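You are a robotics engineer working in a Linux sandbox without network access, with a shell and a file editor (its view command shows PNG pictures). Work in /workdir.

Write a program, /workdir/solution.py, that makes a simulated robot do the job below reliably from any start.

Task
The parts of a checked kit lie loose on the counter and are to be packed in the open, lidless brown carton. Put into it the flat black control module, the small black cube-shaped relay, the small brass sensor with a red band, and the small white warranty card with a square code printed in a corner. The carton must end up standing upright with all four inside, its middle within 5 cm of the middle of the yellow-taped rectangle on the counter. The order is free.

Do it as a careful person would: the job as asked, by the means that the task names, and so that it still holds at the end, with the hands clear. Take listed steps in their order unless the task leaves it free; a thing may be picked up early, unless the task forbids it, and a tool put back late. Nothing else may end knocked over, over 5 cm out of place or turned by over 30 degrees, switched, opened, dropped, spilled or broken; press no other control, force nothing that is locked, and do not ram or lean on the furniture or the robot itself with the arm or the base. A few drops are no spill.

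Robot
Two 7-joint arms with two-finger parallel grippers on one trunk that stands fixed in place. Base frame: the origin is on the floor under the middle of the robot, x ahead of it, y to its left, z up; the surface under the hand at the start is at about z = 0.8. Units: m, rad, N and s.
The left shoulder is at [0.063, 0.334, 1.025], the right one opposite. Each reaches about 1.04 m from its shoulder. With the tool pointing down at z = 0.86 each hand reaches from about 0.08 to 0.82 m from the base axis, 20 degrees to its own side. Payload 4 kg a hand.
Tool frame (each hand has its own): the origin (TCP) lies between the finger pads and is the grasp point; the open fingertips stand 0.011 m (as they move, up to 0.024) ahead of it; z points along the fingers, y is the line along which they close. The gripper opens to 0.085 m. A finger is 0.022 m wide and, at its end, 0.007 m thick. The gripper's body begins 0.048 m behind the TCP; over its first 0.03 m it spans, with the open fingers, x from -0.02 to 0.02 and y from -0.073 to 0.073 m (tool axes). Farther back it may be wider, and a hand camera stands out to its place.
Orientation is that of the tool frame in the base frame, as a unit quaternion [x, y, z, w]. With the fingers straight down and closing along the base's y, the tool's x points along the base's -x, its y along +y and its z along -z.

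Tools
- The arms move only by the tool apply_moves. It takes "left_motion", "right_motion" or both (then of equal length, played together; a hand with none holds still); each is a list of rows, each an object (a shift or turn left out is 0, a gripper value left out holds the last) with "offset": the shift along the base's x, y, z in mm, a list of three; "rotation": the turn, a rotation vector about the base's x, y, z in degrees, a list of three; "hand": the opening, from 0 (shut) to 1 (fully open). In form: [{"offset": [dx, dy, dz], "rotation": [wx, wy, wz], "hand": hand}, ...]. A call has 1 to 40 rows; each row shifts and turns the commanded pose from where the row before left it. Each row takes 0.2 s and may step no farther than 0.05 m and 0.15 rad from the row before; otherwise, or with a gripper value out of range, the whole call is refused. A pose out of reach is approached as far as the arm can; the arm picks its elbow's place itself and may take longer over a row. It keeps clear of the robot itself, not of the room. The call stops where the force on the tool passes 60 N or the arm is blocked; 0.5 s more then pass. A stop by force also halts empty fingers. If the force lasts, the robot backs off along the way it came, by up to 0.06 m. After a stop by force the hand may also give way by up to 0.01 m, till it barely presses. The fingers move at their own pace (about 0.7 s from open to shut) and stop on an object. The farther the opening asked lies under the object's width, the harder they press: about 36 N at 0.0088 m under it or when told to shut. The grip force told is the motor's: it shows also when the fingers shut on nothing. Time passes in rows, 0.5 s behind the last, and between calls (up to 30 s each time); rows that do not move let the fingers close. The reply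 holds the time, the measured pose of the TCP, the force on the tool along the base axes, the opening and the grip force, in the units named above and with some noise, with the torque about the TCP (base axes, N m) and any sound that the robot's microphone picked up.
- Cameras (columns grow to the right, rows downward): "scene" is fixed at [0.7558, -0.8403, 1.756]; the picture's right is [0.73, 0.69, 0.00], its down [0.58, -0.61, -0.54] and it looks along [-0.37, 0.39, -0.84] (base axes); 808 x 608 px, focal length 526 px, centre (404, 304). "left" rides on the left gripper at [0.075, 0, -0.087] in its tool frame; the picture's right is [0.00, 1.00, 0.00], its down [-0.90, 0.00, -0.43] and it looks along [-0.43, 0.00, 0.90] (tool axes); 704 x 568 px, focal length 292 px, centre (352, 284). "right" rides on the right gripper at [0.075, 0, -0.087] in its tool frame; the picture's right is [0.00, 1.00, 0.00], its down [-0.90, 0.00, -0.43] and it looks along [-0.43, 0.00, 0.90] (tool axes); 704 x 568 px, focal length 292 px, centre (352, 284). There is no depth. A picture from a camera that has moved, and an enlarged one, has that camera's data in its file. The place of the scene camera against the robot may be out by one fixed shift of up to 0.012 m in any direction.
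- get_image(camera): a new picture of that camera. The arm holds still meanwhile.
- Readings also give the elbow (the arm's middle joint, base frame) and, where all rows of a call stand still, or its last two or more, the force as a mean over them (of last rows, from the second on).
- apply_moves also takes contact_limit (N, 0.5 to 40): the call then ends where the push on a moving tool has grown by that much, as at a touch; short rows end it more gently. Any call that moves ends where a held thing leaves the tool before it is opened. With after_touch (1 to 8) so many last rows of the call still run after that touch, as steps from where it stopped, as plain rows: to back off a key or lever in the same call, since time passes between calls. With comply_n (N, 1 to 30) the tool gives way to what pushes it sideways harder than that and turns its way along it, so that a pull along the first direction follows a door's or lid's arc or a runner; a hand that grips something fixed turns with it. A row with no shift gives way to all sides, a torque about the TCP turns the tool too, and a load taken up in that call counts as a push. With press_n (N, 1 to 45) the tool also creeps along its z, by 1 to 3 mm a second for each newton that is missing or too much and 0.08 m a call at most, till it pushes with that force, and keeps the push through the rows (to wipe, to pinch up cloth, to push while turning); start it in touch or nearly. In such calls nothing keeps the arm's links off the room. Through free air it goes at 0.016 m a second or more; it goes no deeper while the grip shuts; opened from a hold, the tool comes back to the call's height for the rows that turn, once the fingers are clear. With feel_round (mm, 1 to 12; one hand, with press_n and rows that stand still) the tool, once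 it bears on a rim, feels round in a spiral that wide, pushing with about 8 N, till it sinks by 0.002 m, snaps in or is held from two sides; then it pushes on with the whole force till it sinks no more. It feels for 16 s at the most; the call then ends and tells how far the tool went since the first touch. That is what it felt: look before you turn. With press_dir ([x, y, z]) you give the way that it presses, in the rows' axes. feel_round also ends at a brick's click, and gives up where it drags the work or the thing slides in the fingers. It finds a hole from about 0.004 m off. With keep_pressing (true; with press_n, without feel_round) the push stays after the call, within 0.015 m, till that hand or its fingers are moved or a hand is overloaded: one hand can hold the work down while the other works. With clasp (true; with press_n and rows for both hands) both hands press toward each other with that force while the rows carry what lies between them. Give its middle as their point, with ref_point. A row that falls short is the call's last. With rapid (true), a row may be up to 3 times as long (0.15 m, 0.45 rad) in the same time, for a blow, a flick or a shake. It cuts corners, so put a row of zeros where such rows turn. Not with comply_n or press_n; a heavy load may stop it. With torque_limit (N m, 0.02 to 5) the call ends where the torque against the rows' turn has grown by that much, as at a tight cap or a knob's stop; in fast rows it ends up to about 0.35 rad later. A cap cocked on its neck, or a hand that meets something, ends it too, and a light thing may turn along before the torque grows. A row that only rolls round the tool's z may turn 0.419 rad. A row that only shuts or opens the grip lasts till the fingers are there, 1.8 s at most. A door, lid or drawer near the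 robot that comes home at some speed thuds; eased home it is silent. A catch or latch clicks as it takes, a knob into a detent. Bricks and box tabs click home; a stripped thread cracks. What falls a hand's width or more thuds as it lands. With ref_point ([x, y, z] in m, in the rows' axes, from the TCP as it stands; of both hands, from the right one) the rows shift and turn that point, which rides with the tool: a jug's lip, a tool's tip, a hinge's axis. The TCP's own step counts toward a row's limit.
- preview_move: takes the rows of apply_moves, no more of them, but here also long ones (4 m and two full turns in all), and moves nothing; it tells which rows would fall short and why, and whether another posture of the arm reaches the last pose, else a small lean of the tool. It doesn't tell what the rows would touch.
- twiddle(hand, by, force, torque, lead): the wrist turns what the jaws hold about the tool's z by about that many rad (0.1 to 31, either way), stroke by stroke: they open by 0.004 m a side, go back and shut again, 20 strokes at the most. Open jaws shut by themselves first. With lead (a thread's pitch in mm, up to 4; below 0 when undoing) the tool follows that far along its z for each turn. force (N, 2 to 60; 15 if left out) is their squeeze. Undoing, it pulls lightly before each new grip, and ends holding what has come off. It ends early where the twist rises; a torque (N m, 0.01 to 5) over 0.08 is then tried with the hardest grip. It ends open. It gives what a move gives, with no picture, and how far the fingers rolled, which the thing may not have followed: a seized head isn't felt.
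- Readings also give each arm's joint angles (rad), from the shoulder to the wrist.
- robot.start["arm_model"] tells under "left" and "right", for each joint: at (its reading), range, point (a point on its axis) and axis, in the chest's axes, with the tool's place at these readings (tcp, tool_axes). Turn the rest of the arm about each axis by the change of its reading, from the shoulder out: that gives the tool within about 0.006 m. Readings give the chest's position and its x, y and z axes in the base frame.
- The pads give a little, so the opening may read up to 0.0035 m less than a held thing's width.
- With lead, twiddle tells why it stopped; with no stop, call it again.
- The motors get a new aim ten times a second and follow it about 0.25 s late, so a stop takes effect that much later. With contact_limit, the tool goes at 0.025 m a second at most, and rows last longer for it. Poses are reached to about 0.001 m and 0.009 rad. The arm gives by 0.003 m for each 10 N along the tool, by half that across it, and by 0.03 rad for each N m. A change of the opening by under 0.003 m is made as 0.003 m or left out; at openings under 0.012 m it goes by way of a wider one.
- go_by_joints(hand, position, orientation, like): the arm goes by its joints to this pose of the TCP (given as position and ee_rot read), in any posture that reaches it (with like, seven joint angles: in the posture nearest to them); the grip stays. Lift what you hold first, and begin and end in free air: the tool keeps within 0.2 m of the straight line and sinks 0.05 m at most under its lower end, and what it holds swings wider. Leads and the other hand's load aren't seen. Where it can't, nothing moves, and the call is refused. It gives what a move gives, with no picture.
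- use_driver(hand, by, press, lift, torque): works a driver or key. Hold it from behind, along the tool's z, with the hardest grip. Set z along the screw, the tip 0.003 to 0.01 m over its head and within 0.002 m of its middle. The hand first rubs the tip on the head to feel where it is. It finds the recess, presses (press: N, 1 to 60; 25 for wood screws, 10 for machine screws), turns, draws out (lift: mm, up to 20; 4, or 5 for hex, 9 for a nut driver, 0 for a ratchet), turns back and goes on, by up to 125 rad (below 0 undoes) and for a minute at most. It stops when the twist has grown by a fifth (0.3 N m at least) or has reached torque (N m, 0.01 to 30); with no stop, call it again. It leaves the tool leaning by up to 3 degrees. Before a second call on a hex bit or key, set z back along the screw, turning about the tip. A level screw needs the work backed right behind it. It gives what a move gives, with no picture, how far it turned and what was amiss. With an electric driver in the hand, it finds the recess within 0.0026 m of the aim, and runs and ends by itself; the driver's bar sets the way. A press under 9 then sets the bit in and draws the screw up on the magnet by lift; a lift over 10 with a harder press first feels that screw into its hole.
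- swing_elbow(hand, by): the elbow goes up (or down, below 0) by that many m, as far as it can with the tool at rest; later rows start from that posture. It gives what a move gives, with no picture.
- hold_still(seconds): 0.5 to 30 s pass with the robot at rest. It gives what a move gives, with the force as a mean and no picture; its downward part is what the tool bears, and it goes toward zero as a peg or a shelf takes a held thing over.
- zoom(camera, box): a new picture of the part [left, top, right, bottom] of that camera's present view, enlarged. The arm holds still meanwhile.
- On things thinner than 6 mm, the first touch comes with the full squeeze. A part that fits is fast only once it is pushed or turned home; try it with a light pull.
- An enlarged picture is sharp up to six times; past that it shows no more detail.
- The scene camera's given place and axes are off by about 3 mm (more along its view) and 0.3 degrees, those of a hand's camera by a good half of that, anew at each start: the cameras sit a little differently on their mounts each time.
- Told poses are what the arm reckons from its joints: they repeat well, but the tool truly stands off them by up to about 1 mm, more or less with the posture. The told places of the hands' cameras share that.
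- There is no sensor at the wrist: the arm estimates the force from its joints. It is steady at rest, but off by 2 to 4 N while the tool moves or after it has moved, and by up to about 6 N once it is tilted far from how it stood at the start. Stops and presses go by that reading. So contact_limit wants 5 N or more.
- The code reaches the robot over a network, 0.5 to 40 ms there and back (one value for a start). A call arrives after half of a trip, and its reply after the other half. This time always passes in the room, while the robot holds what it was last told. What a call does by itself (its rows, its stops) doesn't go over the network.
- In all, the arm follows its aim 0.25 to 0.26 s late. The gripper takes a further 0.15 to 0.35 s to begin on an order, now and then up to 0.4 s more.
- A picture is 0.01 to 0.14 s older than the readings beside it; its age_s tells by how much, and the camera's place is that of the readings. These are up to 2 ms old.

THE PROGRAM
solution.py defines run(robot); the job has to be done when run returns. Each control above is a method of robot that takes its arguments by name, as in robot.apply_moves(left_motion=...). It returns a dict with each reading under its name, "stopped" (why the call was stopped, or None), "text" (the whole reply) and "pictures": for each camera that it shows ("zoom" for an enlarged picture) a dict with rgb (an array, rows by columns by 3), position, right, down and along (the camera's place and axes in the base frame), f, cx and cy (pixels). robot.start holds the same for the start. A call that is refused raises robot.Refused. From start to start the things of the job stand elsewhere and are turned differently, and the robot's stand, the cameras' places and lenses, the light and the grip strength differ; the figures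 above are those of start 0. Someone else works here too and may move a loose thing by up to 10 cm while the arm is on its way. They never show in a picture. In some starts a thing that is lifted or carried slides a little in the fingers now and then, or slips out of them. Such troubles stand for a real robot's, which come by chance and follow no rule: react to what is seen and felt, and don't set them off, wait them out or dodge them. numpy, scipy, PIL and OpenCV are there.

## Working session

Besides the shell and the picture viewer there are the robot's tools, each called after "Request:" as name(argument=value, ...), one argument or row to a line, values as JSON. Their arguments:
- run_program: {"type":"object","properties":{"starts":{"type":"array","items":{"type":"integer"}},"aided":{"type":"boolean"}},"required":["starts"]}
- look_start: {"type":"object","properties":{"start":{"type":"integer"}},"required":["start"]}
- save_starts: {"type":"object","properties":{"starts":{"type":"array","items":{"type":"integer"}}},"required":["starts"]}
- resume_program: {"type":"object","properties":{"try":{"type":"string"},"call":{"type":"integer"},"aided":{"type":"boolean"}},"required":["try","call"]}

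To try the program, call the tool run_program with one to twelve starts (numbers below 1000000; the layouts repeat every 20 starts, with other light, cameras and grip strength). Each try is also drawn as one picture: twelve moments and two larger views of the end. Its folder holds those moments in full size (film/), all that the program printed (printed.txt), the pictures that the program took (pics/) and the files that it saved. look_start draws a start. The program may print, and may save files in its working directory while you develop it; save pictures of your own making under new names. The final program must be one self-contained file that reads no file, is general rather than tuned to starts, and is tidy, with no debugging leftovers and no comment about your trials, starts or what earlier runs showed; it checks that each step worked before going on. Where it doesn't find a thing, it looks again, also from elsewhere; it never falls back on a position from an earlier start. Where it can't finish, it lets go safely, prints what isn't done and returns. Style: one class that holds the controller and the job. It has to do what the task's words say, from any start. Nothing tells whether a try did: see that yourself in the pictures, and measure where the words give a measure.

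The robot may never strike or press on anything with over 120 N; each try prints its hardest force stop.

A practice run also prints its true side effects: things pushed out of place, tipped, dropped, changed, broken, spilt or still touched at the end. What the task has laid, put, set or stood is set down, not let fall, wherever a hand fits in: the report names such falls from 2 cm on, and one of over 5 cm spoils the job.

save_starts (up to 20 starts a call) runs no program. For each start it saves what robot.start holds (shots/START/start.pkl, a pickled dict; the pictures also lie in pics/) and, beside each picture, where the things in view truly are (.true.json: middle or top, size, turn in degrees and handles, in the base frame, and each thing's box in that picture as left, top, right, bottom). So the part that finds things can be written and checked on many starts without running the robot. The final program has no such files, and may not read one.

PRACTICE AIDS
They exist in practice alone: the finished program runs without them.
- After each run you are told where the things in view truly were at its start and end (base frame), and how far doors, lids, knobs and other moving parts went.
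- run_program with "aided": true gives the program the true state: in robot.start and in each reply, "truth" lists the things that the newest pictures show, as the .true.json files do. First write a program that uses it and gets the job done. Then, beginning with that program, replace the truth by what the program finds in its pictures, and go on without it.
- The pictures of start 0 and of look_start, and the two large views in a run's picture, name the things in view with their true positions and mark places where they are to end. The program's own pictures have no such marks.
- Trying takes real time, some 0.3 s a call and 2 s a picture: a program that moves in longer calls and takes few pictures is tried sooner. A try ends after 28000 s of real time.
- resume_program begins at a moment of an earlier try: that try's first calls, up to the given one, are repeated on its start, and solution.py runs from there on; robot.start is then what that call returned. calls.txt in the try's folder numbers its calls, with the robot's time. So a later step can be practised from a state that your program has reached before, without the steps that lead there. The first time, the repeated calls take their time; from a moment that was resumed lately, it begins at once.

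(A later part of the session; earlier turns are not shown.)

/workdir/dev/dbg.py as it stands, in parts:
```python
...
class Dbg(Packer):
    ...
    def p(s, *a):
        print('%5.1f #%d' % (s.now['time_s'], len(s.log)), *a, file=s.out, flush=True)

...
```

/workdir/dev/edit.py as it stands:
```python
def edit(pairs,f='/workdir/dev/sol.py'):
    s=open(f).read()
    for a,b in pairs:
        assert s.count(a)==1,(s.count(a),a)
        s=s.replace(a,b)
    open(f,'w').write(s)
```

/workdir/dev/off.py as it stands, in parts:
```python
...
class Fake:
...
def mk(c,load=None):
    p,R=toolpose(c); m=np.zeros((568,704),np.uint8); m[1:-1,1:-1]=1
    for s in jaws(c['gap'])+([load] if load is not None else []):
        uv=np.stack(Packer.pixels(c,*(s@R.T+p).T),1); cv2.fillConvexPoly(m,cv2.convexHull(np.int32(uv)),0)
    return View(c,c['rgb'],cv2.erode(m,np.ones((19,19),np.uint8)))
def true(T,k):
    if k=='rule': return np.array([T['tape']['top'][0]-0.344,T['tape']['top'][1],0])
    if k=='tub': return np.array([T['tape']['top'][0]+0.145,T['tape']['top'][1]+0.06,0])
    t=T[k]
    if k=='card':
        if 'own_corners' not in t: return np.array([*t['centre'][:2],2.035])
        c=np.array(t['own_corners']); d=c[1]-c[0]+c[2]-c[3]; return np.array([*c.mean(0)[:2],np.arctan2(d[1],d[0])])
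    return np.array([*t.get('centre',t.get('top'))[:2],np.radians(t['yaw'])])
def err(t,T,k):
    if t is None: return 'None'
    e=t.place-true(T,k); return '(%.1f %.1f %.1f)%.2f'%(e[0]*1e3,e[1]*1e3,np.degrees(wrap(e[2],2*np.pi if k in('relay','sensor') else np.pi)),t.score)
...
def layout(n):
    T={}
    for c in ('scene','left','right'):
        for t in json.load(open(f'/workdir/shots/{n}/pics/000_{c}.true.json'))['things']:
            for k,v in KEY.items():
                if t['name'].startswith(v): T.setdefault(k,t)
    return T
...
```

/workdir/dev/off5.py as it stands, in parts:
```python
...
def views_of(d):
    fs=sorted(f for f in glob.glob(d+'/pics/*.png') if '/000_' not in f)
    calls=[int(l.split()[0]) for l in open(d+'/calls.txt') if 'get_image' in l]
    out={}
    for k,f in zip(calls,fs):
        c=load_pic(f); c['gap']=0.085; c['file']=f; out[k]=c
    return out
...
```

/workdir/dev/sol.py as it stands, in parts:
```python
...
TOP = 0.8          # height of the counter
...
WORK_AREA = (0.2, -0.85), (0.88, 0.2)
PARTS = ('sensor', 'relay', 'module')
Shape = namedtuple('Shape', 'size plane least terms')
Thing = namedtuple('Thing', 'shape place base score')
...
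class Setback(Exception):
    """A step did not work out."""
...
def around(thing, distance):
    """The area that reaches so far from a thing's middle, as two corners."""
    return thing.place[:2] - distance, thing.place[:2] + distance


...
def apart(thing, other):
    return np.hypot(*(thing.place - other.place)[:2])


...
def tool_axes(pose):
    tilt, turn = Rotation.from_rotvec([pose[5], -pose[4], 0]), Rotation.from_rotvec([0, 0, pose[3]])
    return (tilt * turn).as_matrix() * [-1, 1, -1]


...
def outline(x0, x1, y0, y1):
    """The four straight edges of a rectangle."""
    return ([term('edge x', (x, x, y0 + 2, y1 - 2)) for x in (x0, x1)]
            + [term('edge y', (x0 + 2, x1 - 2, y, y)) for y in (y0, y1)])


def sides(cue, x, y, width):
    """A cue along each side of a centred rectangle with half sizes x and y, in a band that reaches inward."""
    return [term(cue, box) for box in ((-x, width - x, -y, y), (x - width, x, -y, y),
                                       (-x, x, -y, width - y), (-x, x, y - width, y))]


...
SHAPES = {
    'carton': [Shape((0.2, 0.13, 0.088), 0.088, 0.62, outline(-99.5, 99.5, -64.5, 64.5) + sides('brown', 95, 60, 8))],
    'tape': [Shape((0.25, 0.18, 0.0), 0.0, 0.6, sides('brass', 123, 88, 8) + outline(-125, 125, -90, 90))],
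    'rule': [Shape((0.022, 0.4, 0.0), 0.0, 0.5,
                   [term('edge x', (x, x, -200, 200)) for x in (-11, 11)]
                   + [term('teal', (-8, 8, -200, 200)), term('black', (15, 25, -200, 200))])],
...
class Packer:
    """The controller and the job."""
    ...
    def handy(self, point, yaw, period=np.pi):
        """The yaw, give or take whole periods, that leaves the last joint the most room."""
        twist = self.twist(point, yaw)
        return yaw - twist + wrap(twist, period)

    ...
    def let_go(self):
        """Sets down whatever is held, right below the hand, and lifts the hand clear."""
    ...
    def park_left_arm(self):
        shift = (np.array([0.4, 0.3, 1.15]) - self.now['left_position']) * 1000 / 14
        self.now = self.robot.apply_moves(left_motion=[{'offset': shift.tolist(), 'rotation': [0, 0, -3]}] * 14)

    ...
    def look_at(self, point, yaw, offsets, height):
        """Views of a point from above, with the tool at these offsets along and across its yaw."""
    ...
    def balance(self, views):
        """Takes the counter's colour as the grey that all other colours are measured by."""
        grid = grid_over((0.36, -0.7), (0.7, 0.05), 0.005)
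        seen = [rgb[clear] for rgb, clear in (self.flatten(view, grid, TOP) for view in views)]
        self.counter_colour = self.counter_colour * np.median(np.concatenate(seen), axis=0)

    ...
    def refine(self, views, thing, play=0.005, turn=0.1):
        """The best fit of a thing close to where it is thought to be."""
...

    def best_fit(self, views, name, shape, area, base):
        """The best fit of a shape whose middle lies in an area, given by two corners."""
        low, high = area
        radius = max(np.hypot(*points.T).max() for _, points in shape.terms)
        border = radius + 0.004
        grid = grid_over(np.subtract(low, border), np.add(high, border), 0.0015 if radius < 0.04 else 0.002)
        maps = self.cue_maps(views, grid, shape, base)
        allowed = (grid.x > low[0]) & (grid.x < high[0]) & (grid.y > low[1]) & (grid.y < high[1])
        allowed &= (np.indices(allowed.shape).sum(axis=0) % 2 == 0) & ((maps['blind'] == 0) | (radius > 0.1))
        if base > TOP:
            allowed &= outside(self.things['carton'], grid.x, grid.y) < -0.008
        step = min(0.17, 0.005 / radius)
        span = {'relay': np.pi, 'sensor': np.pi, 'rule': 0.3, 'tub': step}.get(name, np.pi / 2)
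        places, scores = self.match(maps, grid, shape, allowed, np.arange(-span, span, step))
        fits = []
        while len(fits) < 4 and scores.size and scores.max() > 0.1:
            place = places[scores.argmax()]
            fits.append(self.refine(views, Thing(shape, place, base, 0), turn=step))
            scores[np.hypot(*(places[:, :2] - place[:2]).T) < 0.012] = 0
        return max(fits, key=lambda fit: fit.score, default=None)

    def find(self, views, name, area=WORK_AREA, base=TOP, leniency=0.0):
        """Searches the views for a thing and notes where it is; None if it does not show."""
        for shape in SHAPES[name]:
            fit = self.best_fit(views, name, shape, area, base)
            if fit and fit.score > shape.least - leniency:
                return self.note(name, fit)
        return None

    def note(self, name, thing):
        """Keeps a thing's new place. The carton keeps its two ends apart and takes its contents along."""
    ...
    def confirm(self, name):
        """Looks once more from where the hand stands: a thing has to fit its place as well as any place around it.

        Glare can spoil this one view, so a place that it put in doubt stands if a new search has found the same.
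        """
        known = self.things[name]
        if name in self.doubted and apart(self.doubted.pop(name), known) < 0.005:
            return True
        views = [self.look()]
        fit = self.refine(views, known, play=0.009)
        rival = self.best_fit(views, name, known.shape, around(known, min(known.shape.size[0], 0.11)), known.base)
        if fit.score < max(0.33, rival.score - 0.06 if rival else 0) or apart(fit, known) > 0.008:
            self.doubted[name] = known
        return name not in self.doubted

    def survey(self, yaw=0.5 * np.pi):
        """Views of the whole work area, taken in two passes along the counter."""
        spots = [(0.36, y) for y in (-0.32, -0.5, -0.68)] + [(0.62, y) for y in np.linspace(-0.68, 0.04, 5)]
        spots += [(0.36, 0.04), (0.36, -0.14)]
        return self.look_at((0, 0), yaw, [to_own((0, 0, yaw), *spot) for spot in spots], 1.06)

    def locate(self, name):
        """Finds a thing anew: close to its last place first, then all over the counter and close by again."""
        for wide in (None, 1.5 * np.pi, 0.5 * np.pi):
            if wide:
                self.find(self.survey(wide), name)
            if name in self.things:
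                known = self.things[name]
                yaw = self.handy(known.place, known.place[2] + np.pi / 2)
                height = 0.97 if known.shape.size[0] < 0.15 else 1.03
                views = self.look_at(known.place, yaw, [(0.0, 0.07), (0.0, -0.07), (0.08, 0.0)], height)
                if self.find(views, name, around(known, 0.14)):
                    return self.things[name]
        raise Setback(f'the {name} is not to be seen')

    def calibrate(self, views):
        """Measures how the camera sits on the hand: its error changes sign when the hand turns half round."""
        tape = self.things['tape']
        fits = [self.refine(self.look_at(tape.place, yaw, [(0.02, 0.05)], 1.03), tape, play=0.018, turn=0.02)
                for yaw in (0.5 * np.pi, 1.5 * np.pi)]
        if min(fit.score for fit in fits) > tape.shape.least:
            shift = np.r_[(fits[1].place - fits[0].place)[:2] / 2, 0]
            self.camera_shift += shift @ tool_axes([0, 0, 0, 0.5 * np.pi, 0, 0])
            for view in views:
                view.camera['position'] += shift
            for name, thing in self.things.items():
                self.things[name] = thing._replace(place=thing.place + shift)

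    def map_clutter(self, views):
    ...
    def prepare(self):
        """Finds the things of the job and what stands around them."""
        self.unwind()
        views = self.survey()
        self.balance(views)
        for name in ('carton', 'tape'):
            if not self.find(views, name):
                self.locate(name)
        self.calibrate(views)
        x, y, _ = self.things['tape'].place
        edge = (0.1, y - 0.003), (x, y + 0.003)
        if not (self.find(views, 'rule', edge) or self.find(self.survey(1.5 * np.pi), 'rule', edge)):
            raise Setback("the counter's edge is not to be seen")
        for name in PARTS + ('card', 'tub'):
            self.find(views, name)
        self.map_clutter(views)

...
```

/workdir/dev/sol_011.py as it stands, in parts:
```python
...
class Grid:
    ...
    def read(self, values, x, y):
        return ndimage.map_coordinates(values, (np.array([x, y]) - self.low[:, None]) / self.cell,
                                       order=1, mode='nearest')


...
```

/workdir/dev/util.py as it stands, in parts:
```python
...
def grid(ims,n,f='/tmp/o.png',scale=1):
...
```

```bash
cd /workdir; cat > /tmp/c.py <<'EOF'
exec(open('/workdir/dev/off5.py').read())
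cv2.setNumThreads(1)
SHAPES['tape']=[Shape((0.25,0.18,0.0),0.0,0.6,sides('brass',123,88,6)+outline(-125,125,-90,90)+outline(-115,115,-80,80))]
for n in map(int,sys.argv[1:]):
    d=glob.glob(f'/workdir/runs/01[23]_start{n}')[0]
    C=views_of(d); ks=sorted(C); p=Packer(Fake(n)); V=[mk(C[k]) for k in ks[:10]]; T=layout(n%20)
    p.balance(V)
    p.note('carton',Thing(SHAPES['carton'][0],true(T,'carton'),TOP,1))
    tape=p.best_fit(V,'tape',SHAPES['tape'][0],WORK_AREA,TOP)
    W=[[mk(C[k])] for k in ks[10:12]]
    t0=time.time()
    rises=np.linspace(-0.012,0.012,13)
    pairs=[[p.refine(v,tape._replace(base=TOP+r),play=0.018,turn=0.02) for v in W] for r in rises]
    sc=np.array([sum(f.score for f in fs)/2 for fs in pairs]); t1=time.time()-t0
    w=np.maximum(sc-0.9*sc.max(),0); rise=np.average(rises,weights=w)
    s=f'{n} {err(tape,T,"tape")} rise {rise*1e3:.1f} '+' '.join('%.0f'%(100*x) for x in sc)
    for r in (rise,):
        fits=[p.refine(v,tape._replace(base=TOP+r),play=0.018,turn=0.02) for v in W]
        shift=np.r_[(fits[1].place-fits[0].place)[:2]/2,-r]
        V2=[v._replace(camera=dict(v.camera,position=v.camera['position']+shift)) for v in V]
        s+='\n     '+str((shift*1e3).round(1))
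        for name in ('module','relay','sensor','card','carton','tape'):
            if name in T: s+=' '+name[:3]+err(p.refine(V2,Thing(SHAPES[name][0],true(T,name),TOP,1),play=0.008),T,name)
    print(s,flush=True)
EOF
python3 /tmp/c.py $(seq 200 209) > /tmp/b1.txt 2>&1 & timeout 560 python3 /tmp/c.py $(seq 210 219) > /tmp/b2.txt 2>&1; wait; cat /tmp/b1.txt /tmp/b2.txt
```

```text
200 (-3.4 -0.4 -0.1)0.96 rise -1.9 58 64 83 93 96 98 97 93 88 75 61 55 51
     [ 2.9 -0.6  1.9] mod(0.3 -0.4 0.0)0.86 rel(1.0 -0.4 0.1)0.80 sen(1.7 -0.9 0.7)0.77 car(-0.7 -1.0 0.0)0.86 car(0.1 -0.7 0.0)0.95 tap(-0.4 -1.2 0.0)0.97
201 (-1.0 -0.9 -0.1)0.93 rise 2.9 52 52 52 59 74 87 94 98 98 93 87 72 58
     [ 0.8  0.8 -2.9] mod(-0.7 -0.6 -0.0)0.88 rel(-1.6 -0.5 -0.1)0.81 sen(0.0 -0.6 1.5)0.62 car(-0.7 -0.0 0.0)0.96 car(0.2 1.5 -0.4)0.87 tap(-0.6 -0.1 0.0)0.97
202 (-1.3 0.5 -0.1)0.90 rise 0.9 50 53 58 69 80 89 92 91 88 80 70 59 55
     [ 1.5 -0.3 -0.9] mod(0.4 -0.3 0.0)0.80 rel(0.2 0.4 -0.3)0.78 sen(1.6 -0.9 -2.5)0.75 car(0.1 -0.2 0.0)0.92 car(-0.7 1.4 -0.0)0.86 tap(0.1 -0.2 -0.0)0.92
203 (-3.1 0.7 -0.1)0.99 rise 0.4 48 52 58 73 84 89 92 91 86 81 70 59 53
     [ 2.6 -0.4 -0.4] mod(-0.5 -0.0 0.0)0.86 rel(-0.4 0.2 0.2)0.76 sen(-1.3 1.0 -2.2)0.78 car(-0.5 0.3 0.0)0.87 car(0.4 0.3 -0.5)0.90 tap(-0.4 0.1 0.0)0.99
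204 (-2.4 -1.7 -0.1)0.85 rise 5.9 48 49 51 52 55 64 80 90 98 99 97 90 80
     [ 2.6  1.9 -5.9] mod(-0.5 0.2 -0.0)0.84 rel(-0.6 0.4 0.1)0.79 sen(-1.5 -0.1 0.3)0.81 car(-1.1 0.1 0.0)0.96 car(-0.4 0.5 -0.1)0.89 tap(-1.3 -0.3 0.0)0.98
205 (1.7 1.3 0.1)0.93 rise 3.5 47 48 50 56 69 81 86 90 90 88 83 77 65
     [-0.4 -1.5 -3.5] mod(-0.4 -1.0 -0.0)0.77 rel(-1.0 -0.9 0.4)0.79 sen(1.7 1.1 0.2)0.82 car(0.1 -0.9 0.0)0.95 car(-0.1 -0.1 -0.1)0.90 tap(-0.2 -0.4 0.0)0.98
206 (-1.1 -0.4 -0.1)0.97 rise 1.9 50 53 60 70 81 92 97 98 97 91 82 70 64
     [ 1.   0.5 -1.9] mod(-0.1 0.1 0.0)0.76 rel(-0.3 -0.7 -0.2)0.72 sen(-0.6 0.0 -0.3)0.78 car(-0.1 -0.2 0.0)0.98 car(0.5 1.1 -0.1)0.93 tap(-0.3 -0.2 0.0)0.98
207 (-0.9 1.7 -0.1)0.98 rise 1.1 52 56 63 81 91 95 99 99 96 91 81 67 64
     [ 0.8 -1.5 -1.1] mod(0.1 -0.0 -0.0)0.84 rel(0.5 -0.5 1.4)0.77 sen(-0.7 -1.2 -0.2)0.79 car(0.2 0.3 0.0)0.98 car(-0.3 0.2 -0.5)0.92 tap(-0.1 0.3 0.0)0.99
208 (-2.2 -1.2 -0.1)0.98 rise -0.5 51 56 68 82 90 96 97 94 87 78 63 60 53
     [1.8 0.6 0.5] mod(0.7 -0.9 0.0)0.82 rel(0.7 -0.5 -0.4)0.74 sen(0.5 0.2 -1.4)0.72 car(-0.0 -0.1 0.0)0.96 car(1.8 -2.3 -0.2)0.85 tap(-0.3 -0.4 0.0)0.98
209 (-0.2 1.8 0.1)0.92 rise 3.9 48 50 53 58 67 85 94 98 99 97 93 84 69
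     [ 1.  -0.7 -3.9] mod(-0.8 0.6 -0.0)0.90 rel(-1.2 1.4 0.5)0.74 sen(-0.5 2.5 -0.3)0.77 car(0.1 0.6 0.0)0.85 car(-0.3 1.5 0.6)0.93 tap(-0.1 0.9 -0.0)0.99
210 (0.9 2.8 -0.1)0.92 rise -1.0 52 54 68 83 89 94 94 90 83 70 57 50 46
     [-0.7 -2.5  1. ] mod(0.7 0.7 -0.0)0.87 rel(0.4 0.6 0.9)0.86 sen(1.6 0.3 0.5)0.75 car(0.4 0.5 0.0)0.95 car(-0.2 1.2 -0.6)0.91 tap(0.6 0.6 0.0)0.93
211 (-1.2 -3.3 -0.1)0.95 rise -0.0 50 53 58 75 85 91 93 90 85 76 64 56 51
     [0.5 3.1 0. ] mod(-0.3 -0.1 -0.0)0.85 rel(-0.4 -1.1 0.8)0.83 sen(-0.3 -1.8 -0.9)0.80 car(-0.7 0.3 0.0)0.81 car(-0.4 0.3 0.4)0.92 tap(-0.5 -0.3 -0.0)0.95
212 (-0.3 0.4 -0.1)0.98 rise 0.3 50 56 64 76 88 97 98 97 90 81 68 57 54
     [ 0.4 -1.  -0.3] mod(0.7 -0.5 -0.0)0.79 rel(0.6 -0.4 0.9)0.77 sen(1.8 -0.4 0.2)0.74 car(0.3 -0.7 0.0)0.93 car(-0.0 0.9 -0.0)0.92 tap(-0.1 -0.6 0.0)0.98
213 (-1.7 -1.1 -0.1)0.97 rise 1.7 48 49 52 62 78 90 97 99 97 88 76 58 53
     [ 1.9  1.4 -1.7] mod(0.2 0.5 0.4)0.91 rel(0.3 -0.7 -0.3)0.78 sen(-1.9 0.6 1.9)0.70 car(0.1 0.6 0.0)0.88 car(0.4 0.5 -0.5)0.93 tap(-0.0 0.5 0.0)0.98
214 (0.9 -0.3 -0.1)0.98 rise -1.8 51 60 74 82 88 89 88 83 77 68 60 55 49
     [-0.  -0.6  1.8] mod(0.8 -0.5 -0.0)0.83 rel(0.9 -0.9 1.4)0.73 sen(1.1 -0.5 0.7)0.83 car(1.4 -0.6 0.0)0.97 car(0.5 -0.6 0.0)0.91 tap(1.5 -0.6 -0.0)0.98
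215 (-3.8 1.5 -0.1)0.88 rise -3.4 56 71 84 94 98 97 91 80 64 56 49 49 51
     [ 3.5 -2.3  3.4] mod(1.2 -0.7 -0.0)0.78 rel(0.1 -0.9 0.1)0.75 sen(1.3 -0.4 0.5)0.76 car(0.6 -1.5 0.0)0.89 car(0.6 -1.5 0.0)0.87 tap(0.6 -1.3 0.0)0.97
216 (0.4 -3.3 -0.1)0.90 rise 3.5 49 48 49 53 61 77 91 98 99 96 85 72 54
     [-0.   2.4 -3.5] mod(0.2 -1.0 0.0)0.81 rel(-0.5 -0.6 0.4)0.82 sen(-0.3 0.3 -1.2)0.81 car(-0.0 -1.1 0.0)0.84 car(0.2 -1.1 0.5)0.94 tap(-0.3 -0.6 -0.0)0.98
217 (1.8 0.2 -0.1)0.96 rise 0.4 54 57 62 77 87 94 96 95 89 81 68 60 54
     [-1.4 -1.1 -0.4] mod(0.5 -0.9 -0.0)0.83 rel(0.1 -0.8 -1.4)0.85 sen(0.2 -0.6 -5.3)0.68 car(0.7 -1.4 0.0)0.88 car(0.9 -0.1 -0.2)0.92 tap(0.5 -1.0 -0.0)0.96
218 (-1.1 -1.7 -0.1)0.85 rise 4.7 48 49 47 49 54 65 81 95 98 97 93 81 64
     [ 2.1  1.2 -4.7] mod(0.6 -0.4 0.0)0.85 rel(0.1 -1.1 0.0)0.84 sen(-0.5 -1.9 -0.4)0.80 car(0.0 -0.5 0.0)0.90 car(0.0 0.8 0.1)0.92 tap(-0.1 -0.5 -0.0)0.98
219 (-2.3 -0.3 -0.1)0.98 rise 1.6 49 53 57 67 76 81 84 85 83 79 74 60 54
     [ 2.  -0.5 -1.6] mod(-0.4 -1.1 0.0)0.87 rel(-1.1 -1.2 -0.7)0.75 sen(1.3 -0.5 -1.9)0.78 car(-0.8 -1.2 0.0)0.92 car(-0.2 -1.5 0.5)0.88 tap(-1.1 -1.1 -0.0)0.98
```

```bash
cd /workdir; cat dev/edit.py; cat dev/build.sh; cat dev/dbg.py; cat > /tmp/e.py <<'EOF'
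exec(open('/workdir/dev/edit.py').read())
edit([
("""    'tape': [Shape((0.25, 0.18, 0.0), 0.0, 0.6, sides('brass', 123, 88, 8) + outline(-125, 125, -90, 90))],
""","""    'tape': [Shape((0.25, 0.18, 0.0), 0.0005, 0.6,
                   sides('brass', 123, 88, 6) + outline(-125, 125, -90, 90) + outline(-115, 115, -80, 80))],
"""),
('''    def best_fit(self, views, name, shape, area, base):
        """The best fit of a shape whose middle lies in an area, given by two corners."""
''','''    def best_fits(self, views, name, shape, area, base):
        """The best few fits of a shape whose middle lies in an area, given by two corners; the best comes first."""
'''),
("""        return max(fits, key=lambda fit: fit.score, default=None)
""","""        return sorted(fits, key=lambda fit: -fit.score)
"""),
("""            fit = self.best_fit(views, name, shape, area, base)
            if fit and fit.score > shape.least - leniency:
                return self.note(name, fit)
""","""            for fit in self.best_fits(views, name, shape, area, base):
                if fit.score > shape.least - leniency:
                    return self.note(name, fit)
"""),
("""        rival = self.best_fit(views, name, known.shape, around(known, min(known.shape.size[0], 0.11)), known.base)
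        if fit.score < max(0.33, rival.score - 0.06 if rival else 0) or apart(fit, known) > 0.008:
""","""        rivals = self.best_fits(views, name, known.shape, around(known, min(known.shape.size[0], 0.11)), known.base)
        if fit.score < max([0.33] + [rival.score - 0.06 for rival in rivals]) or apart(fit, known) > 0.008:
"""),
('''    def locate(self, name):
        """Finds a thing anew: close to its last place first, then all over the counter and close by again."""
        for wide in (None, 1.5 * np.pi, 0.5 * np.pi):
            if wide:
                self.find(self.survey(wide), name)
            if name in self.things:
                known = self.things[name]
                yaw = self.handy(known.place, known.place[2] + np.pi / 2)
                height = 0.97 if known.shape.size[0] < 0.15 else 1.03
                views = self.look_at(known.place, yaw, [(0.0, 0.07), (0.0, -0.07), (0.08, 0.0)], height)
                if self.find(views, name, around(known, 0.14)):
                    return self.things[name]
        raise Setback(f'the {name} is not to be seen')
''','''    def leads(self, name):
        """Where a thing is worth a close look: at its last place, then at the best fits from all over the counter."""
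        if name in self.things:
            yield self.things[name]
        for yaw in (1.5 * np.pi, 0.5 * np.pi):
            views = self.survey(yaw)
            fits = [fit for shape in SHAPES[name] for fit in self.best_fits(views, name, shape, WORK_AREA, TOP)
                    if fit.score > shape.least - 0.1]
            while fits:
                best = max(fits, key=lambda fit: fit.score - fit.shape.least)
                yield best
                fits = [fit for fit in fits if apart(fit, best) > 0.05]

    def locate(self, name):
        """Finds a thing anew, from close by."""
        for lead in self.leads(name):
            yaw = self.handy(lead.place, lead.place[2] + np.pi / 2)
            height = 0.97 if lead.shape.size[0] < 0.15 else 1.03
            views = self.look_at(lead.place, yaw, [(0.0, 0.07), (0.0, -0.07), (0.08, 0.0)], height)
            if self.find(views, name, around(lead, 0.14)):
                return self.things[name]
        raise Setback(f'the {name} is not to be seen')
'''),
('''        """Measures how the camera sits on the hand: its error changes sign when the hand turns half round."""
        tape = self.things['tape']
        fits = [self.refine(self.look_at(tape.place, yaw, [(0.02, 0.05)], 1.03), tape, play=0.018, turn=0.02)
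                for yaw in (0.5 * np.pi, 1.5 * np.pi)]
        if min(fit.score for fit in fits) > tape.shape.least:
            shift = np.r_[(fits[1].place - fits[0].place)[:2] / 2, 0]
            self.camera_shift += shift @ tool_axes([0, 0, 0, 0.5 * np.pi, 0, 0])
            for view in views:
                view.camera['position'] += shift
            for name, thing in self.things.items():
                self.things[name] = thing._replace(place=thing.place + shift)
''','''        """Measures by the tape how the camera sits on the hand, and corrects a survey's views by it.

        The error in height shows in the tape's size; the error across changes sign when the hand turns half round.
        """
        tape = self.things['tape']
        looks = [self.look_at(tape.place, yaw, [(0.02, 0.05)], 1.03) for yaw in (0.5 * np.pi, 1.5 * np.pi)]
        pairs = [[self.refine(look, tape._replace(base=TOP + rise), play=0.018, turn=0.02) for look in looks]
                 for rise in np.linspace(-0.012, 0.012, 13)]
        scores = np.array([(a.score + b.score) / 2 for a, b in pairs])
        if min(fit.score for fit in pairs[scores.argmax()]) > tape.shape.least:
            shift = np.average([[*(b.place - a.place)[:2] / 2, TOP - a.base] for a, b in pairs],
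                               axis=0, weights=np.maximum(scores - 0.9 * scores.max(), 0))
            self.camera_shift += shift @ tool_axes([0, 0, 0, 0.5 * np.pi, 0, 0])
            for view in views:
                view.camera['position'] += shift
'''),
("""        self.calibrate(views)
        x, y, _""","""        self.calibrate(views)
        for name in ('carton', 'tape'):
            self.find(views, name, around(self.things[name], 0.02))
        x, y, _"""),
])
EOF
python3 /tmp/e.py; grep -n "best_fit" dev/sol.py dev/dbg.py; grep -h "card" runs/009_start11[1-5]/dbg.txt | head -40 | cut -c1-170
```

```text
def edit(pairs,f='/workdir/dev/sol.py'):
    s=open(f).read()
    for a,b in pairs:
        assert s.count(a)==1,(s.count(a),a)
        s=s.replace(a,b)
    open(f,'w').write(s)
#!/bin/sh
cd /workdir; if [ "$1" = dbg ]; then cat dev/sol.py dev/dbg.py > solution.py; else cp dev/sol.py solution.py; fi; python3 -B -c "import solution"


# ---- debug tail
import json as _json
import sys as _sys
import traceback as _tb
_KEY = {'module': 'control module', 'relay': 'relay', 'sensor': 'temperature sensor', 'card': 'warranty card', 'carton': 'open carton', 'tape': 'packing area'}
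np.set_printoptions(precision=3, suppress=True, linewidth=220)


class Dbg(Packer):
    def __init__(s, robot):
        super().__init__(robot)
        s.T, s.log, s.out = {}, [], open('dbg.txt', 'w')
        get = robot.get_image
        class R:
            Refused = robot.Refused
            start = robot.start
            apply_moves = staticmethod(robot.apply_moves)
            @staticmethod
            def go_by_joints(**k):
                a = s.now['right_joint angles']; r = robot.go_by_joints(**k)
                s.p('unwind', np.round(a, 2), np.round(r['right_joint angles'], 2), s.pose(), s.load and s.load.name, 'dt %.1f' % (r['time_s'] - s.now['time_s']), r['stopped'])
                return r
            @staticmethod
            def get_image(**k):
                rep = get(**k)
                for t in rep.get('truth', []):
                    for n, v in _KEY.items():
                        if t['name'].startswith(v):
                            if n in s.T and n != 'tape' and n not in s.packed and not (s.load and s.load.name == n):
                                d = np.subtract(t['centre'], s.T[n]['centre'])
                                if np.abs(d).max() > 0.002:
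                                    s.p('TRUTH', n, 'moved', d)
                            s.T[n] = t
                return rep
        s.robot = R

    def p(s, *a):
        print('%5.1f #%d' % (s.now['time_s'], len(s.log)), *a, file=s.out, flush=True)

    def err(s, n, t):
        if t is None:
            return 'None'
        if n not in s.T:
            return '%s %.2f' % (t.place, t.score)
        T = s.T[n]
        if n == 'card' and 'own_corners' in T:
            c = np.array(T['own_corners']); d = c[1] - c[0] + c[2] - c[3]; q = np.array([*c.mean(0)[:2], np.arctan2(d[1], d[0])])
        else:
            q = np.array([*T.get('centre', T.get('top'))[:2], np.radians(T.get('yaw') or 0)])
        e = t.place - q
        return 'e(%.1f %.1f %.1f) %.2f' % (e[0] * 1e3, e[1] * 1e3, np.degrees(wrap(e[2], 2 * np.pi if n in ('relay', 'sensor') else np.pi)), t.score)

    def look(s):
        v = super().look()
        tag = [f.name for f in _tb.extract_stack() if f.name not in ('look', 'look_at', 'attempt', 'run', '<module>')][-3:]
        s.log.append({'tag': ' '.join(tag), 'gap': s.now['right_finger_gap'], 'truth': dict(s.T), 'shift': s.camera_shift.tolist(), 'pose': s.pose().tolist(),
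                      'load': s.load.name if s.load else None, 'colour': s.counter_colour.tolist(), 'time': s.now['time_s']})
        return v

    def best_fit(s, views, name, shape, area, base):
        t = super().best_fit(views, name, shape, area, base)
        if base == TOP or (t and t.score > 0.4) or name in s.packed:
            s.p('fit', name, SHAPES[name].index(shape) if shape is SHAPES[name][0] else 'alt', 'v%d b%.3f' % (len(views), base), s.err(name, t))
        return t

    def refine(s, views, thing, play=0.005, turn=0.1):
        t = super().refine(views, thing, play, turn)
        if play > 0.006:
            n = [k for k in SHAPES if any(thing.shape is x for x in SHAPES[k])][0]
            s.p('confirm', n, s.err(n, t), 'shift', (t.place - thing.place) * 1e3)
        return t

    def move(s, *poses, **k):
        r = super().move(*poses, **k)
        e = s.pose() - poses[-1]
        if (r and 'changed by as much' not in r) or (not r and 'press_n' not in k) and (np.abs(e[:3]).max() > 0.0055 or np.abs(e[3:]).max() > 0.03):
            s.p('STOP', str(r)[:130], 'err', e, 'at', s.pose(), 'gap', s.now['right_finger_gap'], 'F', s.now['right_contact_force'], '' if r else s.now['right_joint angles'])
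        elif r:
            s.p('touch %.1f' % (e[2] * 1e3), 'gap', s.now['right_finger_gap'])
        t = s.now['text']
        for w in ('sound', 'thud', 'heard'):
            if w in t:
                s.p('SOUND', t[max(0, t.index(w) - 30):t.index(w) + 120].replace('\n', ' | '))
                break
        return r

    def take(s, name, *a):
        try:
            super().take(name, *a)
        finally:
            s.p('take', name, s.pose(), 'gap', s.now['right_finger_gap'], s.now['right_gripper_force'])

    def release(s, gap):
        s.p('release', s.load.name, s.pose(), 'gap', s.now['right_finger_gap'], s.T.get(s.load.name, {}).get('centre'))
        super().release(gap)

    def calibrate(s, views):
        super().calibrate(views)
        s.p('calibrated', s.camera_shift * 1e3)

    def inspect(s):
        super().inspect()
        s.p('packed', sorted(s.packed), {n: (s.T[n]['centre'][2], s.T[n].get('tilt')) for n in s.packed if n in s.T})

    def attempt(s, action, *a):
        if action.__name__ != 'inspect':
            s.p('==', action.__name__, *a)
        r = super().attempt(action, *a)
        if not r:
            s.p('SETBACK')
        return r


def run(robot):
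    d = Dbg(robot)
    try:
        d.run()
    finally:
        _json.dump(d.log, open('log.json', 'w'))
dev/sol.py:519:    def best_fits(self, views, name, shape, area, base):
dev/sol.py:543:            for fit in self.best_fits(views, name, shape, area, base):
dev/sol.py:571:        rivals = self.best_fits(views, name, known.shape, around(known, min(known.shape.size[0], 0.11)), known.base)
dev/sol.py:588:            fits = [fit for shape in SHAPES[name] for fit in self.best_fits(views, name, shape, WORK_AREA, TOP)
dev/dbg.py:62:    def best_fit(s, views, name, shape, area, base):
dev/dbg.py:63:        t = super().best_fit(views, name, shape, area, base)
 46.9 #12 fit card 0 v10 b0.800 e(1.1 0.1 -0.1) 0.85
215.2 #36 == pack_card
221.3 #39 fit card 0 v3 b0.800 e(-0.1 0.2 0.1) 0.94
226.2 #40 confirm card e(0.9 0.8 -0.4) 0.59 shift [ 0.967  0.525 -9.254]
226.2 #40 fit card 0 v1 b0.800 e(0.9 0.7 -0.2) 0.59
239.9 #40 TRUTH card moved [-0.12   0.001  0.   ]
243.3 #43 fit card 0 v3 b0.800 e(0.4 0.6 0.1) 0.76
256.0 #43 take card [ 0.264 -0.629  0.8    1.571  1.571  0.   ] gap 0.0016 28.7
272.0 #44 release card [ 0.628 -0.631  0.895  1.566  0.448  0.005] gap 0.0016 [0.642, -0.63, 0.955]
281.1 #46 packed ['card', 'module', 'relay', 'sensor'] {'sensor': (0.813, 0), 'card': (0.83, None), 'relay': (0.817, 0), 'module': (0.817, 0)}
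 48.4 #12 fit card 0 v10 b0.800 e(0.0 -0.2 0.2) 0.92
245.8 #42 == pack_card
252.1 #45 fit card 0 v3 b0.800 e(0.6 -0.6 0.2) 0.96
256.8 #46 confirm card e(0.1 -0.9 -0.1) 0.70 shift [-0.438 -0.284 -4.715]
256.8 #46 fit card 0 v1 b0.800 e(0.1 -0.9 -0.2) 0.70
270.5 #46 TRUTH card moved [-0.122  0.001  0.   ]
273.9 #49 fit card 0 v3 b0.800 e(0.8 -0.8 0.1) 0.92
286.6 #49 take card [ 0.262 -0.63   0.8    1.571  1.571  0.003] gap 0.0015 30.8
302.4 #50 release card [ 0.63  -0.631  0.895  1.574  0.449  0.005] gap 0.0015 [0.645, -0.631, 0.954]
311.6 #52 packed ['card', 'module', 'relay', 'sensor'] {'module': (0.817, 0), 'relay': (0.817, 0), 'card': (0.83, None), 'sensor': (0.813, 0)}
 48.9 #12 fit card 0 v10 b0.800 e(-1.2 0.5 0.2) 0.88
243.6 #42 == pack_card
249.8 #45 fit card 0 v3 b0.800 e(-0.8 0.6 0.2) 0.95
254.5 #46 confirm card e(-0.9 0.7 -0.2) 0.68 shift [-0.143  0.007 -6.868]
254.5 #46 fit card 0 v1 b0.800 e(-0.9 0.7 -0.3) 0.68
268.8 #46 TRUTH card moved [-0.121  0.     0.   ]
272.2 #49 fit card 0 v3 b0.800 e(-0.5 0.8 0.3) 0.84
284.9 #49 take card [ 0.21  -0.63   0.8    1.579  1.575  0.009] gap 0.0016 28.8
300.3 #50 release card [ 0.578 -0.629  0.896  1.577  0.454  0.001] gap 0.0016 [0.594, -0.629, 0.954]
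309.5 #52 packed ['card', 'module', 'relay', 'sensor'] {'relay': (0.817, 0), 'card': (0.83, None), 'sensor': (0.813, 0), 'module': (0.817, 0)}
 48.9 #12 fit card 0 v10 b0.800 e(0.3 -1.1 0.2) 0.84
291.9 #65 == pack_card
298.2 #68 fit card 0 v3 b0.800 e(1.3 0.0 0.2) 0.95
303.1 #69 confirm card e(1.2 -0.3 0.2) 0.64 shift [-0.099 -0.293  1.107]
303.1 #69 fit card 0 v1 b0.800 e(1.2 -0.3 0.1) 0.64
316.8 #69 TRUTH card moved [-0.123  0.     0.   ]
320.1 #72 fit card 0 v3 b0.800 e(1.4 -0.7 -0.2) 0.79
332.8 #72 take card [ 0.262 -0.681  0.8    1.571  1.575  0.   ] gap 0.001 40.8
347.7 #73 release card [ 0.63  -0.68   0.895  1.571  0.447  0.   ] gap 0.001 [0.645, -0.681, 0.955]
357.0 #75 packed ['card', 'module', 'sensor'] {'card': (0.83, None), 'module': (0.817, 0), 'sensor': (0.813, 0)}
```

```bash
cd /workdir; python3 - <<'EOF'
s=open('dev/dbg.py').read()
s=s.replace("""    def best_fit(s, views, name, shape, area, base):
        t = super().best_fit(views, name, shape, area, base)
""","""    def best_fits(s, views, name, shape, area, base):
        ts = super().best_fits(views, name, shape, area, base); t = ts[0] if ts else None
""").replace("""b%.3f' % (len(views), base), s.err(name, t))
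        return t
""","""b%.3f' % (len(views), base), s.err(name, t))
        return ts
""").replace("if play > 0.006:","if 0.006 < play < 0.015:")
open('dev/dbg.py','w').write(s)
EOF
cat > dev/probe.py <<'EOF'


class Probe(Dbg):
    avoid = None

    def match(self, maps, grid, shape, allowed, yaws):
        if self.avoid is not None and grid.cell > 0.0012:
            allowed = allowed & (np.hypot(grid.x - self.avoid[0], grid.y - self.avoid[1]) > 0.06)
        return Packer.match(maps, grid, shape, allowed, yaws)

    def run(s):
        s.park_left_arm(); s.prepare()
        views = s.survey(1.5 * np.pi)
        tape = s.things['tape'].place[:2]
        for name in PARTS + ('card',):
            s.avoid = s.things[name].place
            fits = [f for sh in SHAPES[name] for f in Packer.best_fits(s, views, name, sh, WORK_AREA, TOP) if f.score > sh.least - 0.15]
            for _ in range(2):
                if not fits: break
                lead = max(fits, key=lambda f: f.score - f.shape.least)
                fits = [f for f in fits if apart(f, lead) > 0.05]
                yaw = s.handy(lead.place, lead.place[2] + np.pi / 2)
                try:
                    near = s.look_at(lead.place, yaw, [(0.0, 0.07), (0.0, -0.07), (0.08, 0.0)], 0.97)
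                except Setback as e:
                    s.p('PROBE', name, 'setback', e); s.let_go(); continue
                out = []
                for sh in SHAPES[name]:
                    f = Packer.best_fits(s, near, name, sh, around(lead, 0.14), TOP)
                    out.append('%.2f/%.2f@%s' % (f[0].score, sh.least, (f[0].place[:2] - tape).round(2)) if f else '-')
                s.p('PROBE', name, 'lead %.2f/%.2f' % (lead.score, lead.shape.least), (lead.place[:2] - tape).round(2), 'near', *out)


def run(robot):
    d = Probe(robot)
    try:
        d.run()
    finally:
        _json.dump(d.log, open('log.json', 'w'))
EOF
cat dev/sol.py dev/dbg.py dev/probe.py > solution.py; python3 -B -c "import solution"
```

```text
(no output)
```

Request:
run_program(
  starts=[209,217,215,204],
  aided=true,
)

```text
start 209: the program ran to its end; ended at 158 s after 90 calls; force stops 0; side effects: none; picture: runs/014_start209/film.png
truly, at the start (base frame, m): control module M 4108 middle [0.36, -0.073, 0.813], turned -160.0 degrees; open carton middle [0.389, -0.481, 0.844], turned 87.0 degrees; relay middle [0.516, -0.239, 0.813], turned -63.0 degrees; temperature sensor middle [0.729, -0.522, 0.809], turned 169.0 degrees; warranty card middle [0.37, -0.68, 0.8], its own corners [[0.313, -0.65, 0.8], [0.36, -0.744, 0.8], [0.427, -0.71, 0.8], [0.38, -0.616, 0.8]], 100% lying open; packing area top [0.595, -0.66, 0.8], turned -90.0 degrees; right catch middle [0.598, -0.008, 0.844], turned to 0.0 degrees (shut 0.0, open 110.0); left catch middle [0.577, 0.141, 0.844], turned to 0.0 degrees (shut 0.0, open 110.0); cable lug middle [0.575, -0.117, 0.812], turned 69.0 degrees; organiser lid middle [0.662, 0.077, 0.845], turned to -0.0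 degrees (shut 0.0, open 140.0); cable lug middle [0.56, -0.146, 0.811], turned -95.0 degrees; cable lug middle [0.561, -0.14, 0.808], turned -27.0 degrees; cable lug middle [0.586, -0.133, 0.807], turned -44.0 degrees; cable lug middle [0.566, -0.148, 0.804], turned -139.0 degrees; cable lug middle [0.601, -0.139, 0.815], turned 156.0 degrees; cable lug middle [0.572, -0.172, 0.815], turned 172.0 degrees
truly, at the end (base frame, m): control module M 4108 middle [0.36, -0.073, 0.813], turned -160.0 degrees; open carton middle [0.389, -0.481, 0.844], turned 87.0 degrees; relay middle [0.516, -0.239, 0.813], turned -63.0 degrees; temperature sensor middle [0.729, -0.522, 0.809], turned 169.0 degrees; warranty card middle [0.37, -0.68, 0.8], its own corners [[0.313, -0.65, 0.8], [0.36, -0.744, 0.8], [0.427, -0.71, 0.8], [0.38, -0.616, 0.8]], 100% lying open; packing area top [0.595, -0.66, 0.8], turned -90.0 degrees; goods-in pad middle [0.595, -0.87, 0.804], turned 180.0 degrees; mailer tuck flap middle [0.725, -0.849, 0.838], turned to 0.5 degrees (shut -17.0, open 90.0); mailer tab middle [0.722, -0.87, 0.85], turned to 0.0 degrees (shut 0.0, open 150.0); weighing tub middle [0.74, -0.6, 0.843], turned -90.0 degrees; mailer lid middle [0.808, -0.85, 0.862], turned to -0.0 degrees (shut 0.0, open 125.0); empty mailer middle [0.805, -0.85, 0.831], turned -90.0 degrees; organiser lid middle [0.502, 0.287, 0.884], turned to 147.0 degrees (shut 0.0, open 140.0); tub of nuts middle [0.85, -0.64, 0.843], turned -90.0 degrees; open organiser middle [0.36, 0.288, 0.821], turned -90.0 degrees; left catch middle [0.276, 0.364, 0.83], turned to 110.0 degrees (shut 0.0, open 110.0)
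truly, parts that move: right catch turns from 0 (shut) to 110 (open) degrees: 0 at the start, 0 to 110 on the way, 110 at the end; left catch turns from 0 (shut) to 110 (open) degrees: 0 at the start, 0 to 110 on the way, 110 at the end; organiser lid turns from 0 (shut) to 140 (open) degrees: -0 at the start, -0 to 147 on the way, 147 at the end; left catch turns from 0 (shut) to 110 (open) degrees: 110 at the start, 110 to 110 on the way, 110 at the end; box lid turns from 0 (shut) to 125 (open) degrees: -0 at the start, -0 to -0 on the way, -0 at the end; left catch turns from 0 (shut) to 110 (open) degrees: 0 at the start, 0 to 0 on the way, 0 at the end; calculator plus key slides from 0 (shut) to 2 (open) mm: -0 at the start, -0 to -0 on the way, -0 at the end; calculator point key slides from 0 (shut) to 2 (open) mm: -0 at the start, -0 to -0 on the way, -0 at the end

start 217: the program ran to its end; ended at 172 s after 95 calls; force stops 0; side effects: none; picture: runs/014_start217/film.png
truly, at the start (base frame, m): control module M 4108 middle [0.409, -0.137, 0.813], turned 138.0 degrees; open carton middle [0.364, -0.44, 0.844], turned -103.0 degrees; relay middle [0.644, -0.507, 0.813], turned -98.0 degrees; temperature sensor middle [0.547, -0.547, 0.809], turned -117.0 degrees; warranty card middle [0.37, -0.68, 0.8], its own corners [[0.313, -0.65, 0.8], [0.36, -0.744, 0.8], [0.427, -0.71, 0.8], [0.38, -0.616, 0.8]], 100% lying open; packing area top [0.595, -0.66, 0.8], turned -90.0 degrees; right catch middle [0.598, -0.008, 0.844], turned to 0.0 degrees (shut 0.0, open 110.0); left catch middle [0.577, 0.141, 0.844], turned to 0.0 degrees (shut 0.0, open 110.0); organiser lid middle [0.662, 0.077, 0.845], turned to -0.0 degrees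 (shut 0.0, open 140.0); cable lug middle [0.575, -0.117, 0.812], turned 69.0 degrees; cable lug middle [0.56, -0.146, 0.811], turned -95.0 degrees; cable lug middle [0.561, -0.14, 0.808], turned -27.0 degrees; cable lug middle [0.586, -0.133, 0.807], turned -44.0 degrees; cable lug middle [0.566, -0.148, 0.804], turned -139.0 degrees; cable lug middle [0.601, -0.139, 0.815], turned 156.0 degrees; cable lug middle [0.572, -0.171, 0.815], turned 172.0 degrees
truly, at the end (base frame, m): control module M 4108 middle [0.409, -0.137, 0.813], turned 138.0 degrees; open carton middle [0.364, -0.44, 0.844], turned -103.0 degrees; relay middle [0.644, -0.507, 0.813], turned -98.0 degrees; temperature sensor middle [0.547, -0.547, 0.809], turned -117.0 degrees; warranty card middle [0.37, -0.68, 0.8], its own corners [[0.313, -0.65, 0.8], [0.36, -0.744, 0.8], [0.427, -0.71, 0.8], [0.38, -0.616, 0.8]], 100% lying open; packing area top [0.595, -0.66, 0.8], turned -90.0 degrees; tester power switch middle [0.819, -0.424, 0.867], turned to 0.0 degrees (shut 0.0, open 44.0); module tester middle [0.85, -0.372, 0.827], turned -90.0 degrees; test button middle [0.824, -0.468, 0.855], slid to -0.0 (shut 0.0, open 0.003); test lead plug middle [0.82, -0.262, 0.846], turned -90.0 degrees; module tester plug middle [0.998, -0.57, 0.97], turned -90.0 degrees; test lead middle [0.8, -0.24, 0.813]; marker pen middle [0.7, -0.37, 0.809], turned -85.0 degrees; module tester cord middle [0.977, -0.534, 0.836]; weighing tub middle [0.74, -0.6, 0.843], turned -90.0 degrees; tub of nuts middle [0.85, -0.64, 0.843], turned -90.0 degrees
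truly, parts that move: right catch turns from 0 (shut) to 110 (open) degrees: 0 at the start, 0 to 110 on the way, 110 at the end; left catch turns from 0 (shut) to 110 (open) degrees: 0 at the start, 0 to 110 on the way, 110 at the end; organiser lid turns from 0 (shut) to 140 (open) degrees: -0 at the start, -0 to 147 on the way, 147 at the end; left catch turns from 0 (shut) to 110 (open) degrees: 110 at the start, 110 to 110 on the way, 110 at the end; box lid turns from 0 (shut) to 125 (open) degrees: -0 at the start, -0 to -0 on the way, -0 at the end; left catch turns from 0 (shut) to 110 (open) degrees: 0 at the start, 0 to 0 on the way, 0 at the end; calculator equals key slides from 0 (shut) to 2 (open) mm: -0 at the start, -0 to -0 on the way, -0 at the end; calculator point key slides from 0 (shut) to 2 (open) mm: -0 at the start, -0 to -0 on the way, -0 at the end

start 215: the program ran to its end; ended at 144 s after 87 calls; force stops 0; side effects: none; picture: runs/014_start215/film.png
truly, at the start (base frame, m): control module M 4108 middle [0.54, -0.08, 0.813], turned 126.0 degrees; open carton middle [0.415, -0.354, 0.844], turned 91.0 degrees; relay middle [0.47, -0.202, 0.813], turned -45.0 degrees; temperature sensor middle [0.758, -0.15, 0.809], turned -108.0 degrees; warranty card middle [0.47, -0.58, 0.8], its own corners [[0.413, -0.55, 0.8], [0.46, -0.644, 0.8], [0.527, -0.61, 0.8], [0.48, -0.516, 0.8]], 100% lying open; packing area top [0.695, -0.56, 0.8], turned -90.0 degrees; cable lug middle [0.66, -0.046, 0.811], turned -95.0 degrees; right catch middle [0.698, 0.092, 0.844], turned to 0.0 degrees (shut 0.0, open 110.0); cable lug middle [0.675, -0.017, 0.812], turned 69.0 degrees; cable lug middle [0.661, -0.04,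 0.808], turned -27.0 degrees; cable lug middle [0.672, -0.072, 0.815], turned 172.0 degrees; cable lug middle [0.666, -0.048, 0.804], turned -139.0 degrees; cable lug middle [0.668, -0.061, 0.807], turned 96.0 degrees; cable lug middle [0.686, -0.033, 0.807], turned -44.0 degrees; cable lug middle [0.679, -0.064, 0.807], turned 95.0 degrees; cable lug middle [0.701, -0.039, 0.815], turned 156.0 degrees
truly, at the end (base frame, m): control module M 4108 middle [0.54, -0.08, 0.813], turned 126.0 degrees; open carton middle [0.415, -0.354, 0.844], turned 91.0 degrees; relay middle [0.47, -0.202, 0.813], turned -45.0 degrees; temperature sensor middle [0.758, -0.15, 0.809], turned -108.0 degrees; warranty card middle [0.47, -0.58, 0.8], its own corners [[0.413, -0.55, 0.8], [0.46, -0.644, 0.8], [0.527, -0.61, 0.8], [0.48, -0.516, 0.8]], 100% lying open; packing area top [0.695, -0.56, 0.8], turned -90.0 degrees; goods-in pad middle [0.695, -0.77, 0.804], turned 180.0 degrees; mailer tab middle [0.822, -0.77, 0.85], turned to 0.0 degrees (shut 0.0, open 150.0); mailer tuck flap middle [0.825, -0.749, 0.838], turned to 0.5 degrees (shut -17.0, open 90.0); mailer lid middle [0.908, -0.75, 0.862], turned to -0.0 degrees (shut 0.0, open 125.0); empty mailer middle [0.905, -0.75, 0.831], turned -90.0 degrees; parcel scale middle [0.735, -0.985, 0.809], turned -90.0 degrees; weighing tub middle [0.84, -0.5, 0.843], turned -90.0 degrees; right catch middle [0.374, 0.314, 0.83], turned to 110.0 degrees (shut 0.0, open 110.0); rubber stamp middle [0.91, -0.93, 0.839], turned -82.0 degrees; organiser lid middle [0.602, 0.387, 0.884], turned to 147.0 degrees (shut 0.0, open 140.0)
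truly, parts that move: right catch turns from 0 (shut) to 110 (open) degrees: 0 at the start, 0 to 110 on the way, 110 at the end; organiser lid turns from 0 (shut) to 140 (open) degrees: 147 at the start, -0 to 147 on the way, 147 at the end; left catch turns from 0 (shut) to 110 (open) degrees: 110 at the start, 110 to 110 on the way, 110 at the end; left catch turns from 0 (shut) to 110 (open) degrees: 0 at the start, 0 to 0 on the way, 0 at the end; box lid turns from 0 (shut) to 125 (open) degrees: -0 at the start, -0 to -0 on the way, -0 at the end; mailer tab turns from 0 (shut) to 150 (open) degrees: 0 at the start, 0 to 0 on the way, 0 at the end; mailer tuck flap turns from -17 (shut) to 90 (open) degrees: 0.5 at the start, 0.5 to 0.5 on the way, 0.5 at the end; mailer lid turns from 0 (shut) to 125 (open) degrees: -0 at the start, -0 to -0 on the way, -0 at the end

start 204: the program ran to its end; ended at 156 s after 94 calls; force stops 0; side effects: none; picture: runs/014_start204/film.png
truly, at the start (base frame, m): control module M 4108 middle [0.341, -0.153, 0.813], turned 75.0 degrees; open carton middle [0.557, -0.375, 0.844], turned -15.0 degrees; relay middle [0.639, -0.177, 0.813], turned 170.0 degrees; temperature sensor middle [0.655, -0.588, 0.809], turned -61.0 degrees; warranty card middle [0.42, -0.63, 0.8], its own corners [[0.363, -0.6, 0.8], [0.41, -0.694, 0.8], [0.477, -0.66, 0.8], [0.43, -0.566, 0.8]], 100% lying open; packing area top [0.645, -0.61, 0.8], turned -90.0 degrees; cable lug middle [0.61, -0.096, 0.811], turned -95.0 degrees; cable lug middle [0.611, -0.09, 0.808], turned -27.0 degrees; cable lug middle [0.625, -0.067, 0.812], turned 69.0 degrees
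truly, at the end (base frame, m): control module M 4108 middle [0.341, -0.153, 0.813], turned 75.0 degrees; open carton middle [0.557, -0.375, 0.844], turned -15.0 degrees; relay middle [0.639, -0.177, 0.813], turned 170.0 degrees; temperature sensor middle [0.655, -0.588, 0.809], turned -61.0 degrees; warranty card middle [0.42, -0.63, 0.8], its own corners [[0.363, -0.6, 0.8], [0.41, -0.694, 0.8], [0.477, -0.66, 0.8], [0.43, -0.566, 0.8]], 100% lying open; packing area top [0.645, -0.61, 0.8], turned -90.0 degrees; goods-in pad middle [0.645, -0.82, 0.804], turned 180.0 degrees; mailer tuck flap middle [0.775, -0.799, 0.838], turned to 0.5 degrees (shut -17.0, open 90.0); mailer tab middle [0.772, -0.82, 0.85], turned to 0.0 degrees (shut 0.0, open 150.0); weighing tub middle [0.79, -0.55, 0.843], turned -90.0 degrees; mailer lid middle [0.858, -0.8, 0.862], turned to -0.0 degrees (shut 0.0, open 125.0); empty mailer middle [0.855, -0.8, 0.831], turned -90.0 degrees; tub of nuts middle [0.9, -0.59, 0.843], turned -90.0 degrees; organiser lid middle [0.552, 0.337, 0.884], turned to 147.0 degrees (shut 0.0, open 140.0); right catch middle [0.324, 0.264, 0.83], turned to 110.0 degrees (shut 0.0, open 110.0); open organiser middle [0.41, 0.338, 0.821], turned -90.0 degrees
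truly, parts that move: organiser lid turns from 0 (shut) to 140 (open) degrees: 147 at the start, -0 to 147 on the way, 147 at the end; right catch turns from 0 (shut) to 110 (open) degrees: 110 at the start, 0 to 110 on the way, 110 at the end; left catch turns from 0 (shut) to 110 (open) degrees: 110 at the start, 110 to 110 on the way, 110 at the end; left catch turns from 0 (shut) to 110 (open) degrees: 0 at the start, 0 to 0 on the way, 0 at the end; box lid turns from 0 (shut) to 125 (open) degrees: -0 at the start, -0 to -0 on the way, -0 at the end; mailer tab turns from 0 (shut) to 150 (open) degrees: 0 at the start, 0 to 0 on the way, 0 at the end; mailer tuck flap turns from -17 (shut) to 90 (open) degrees: 0.5 at the start, 0.5 to 0.5 on the way, 0.5 at the end; mailer lid turns from 0 (shut) to 125 (open) degrees: -0 at the start, -0 to -0 on the way, -0 at the end
```

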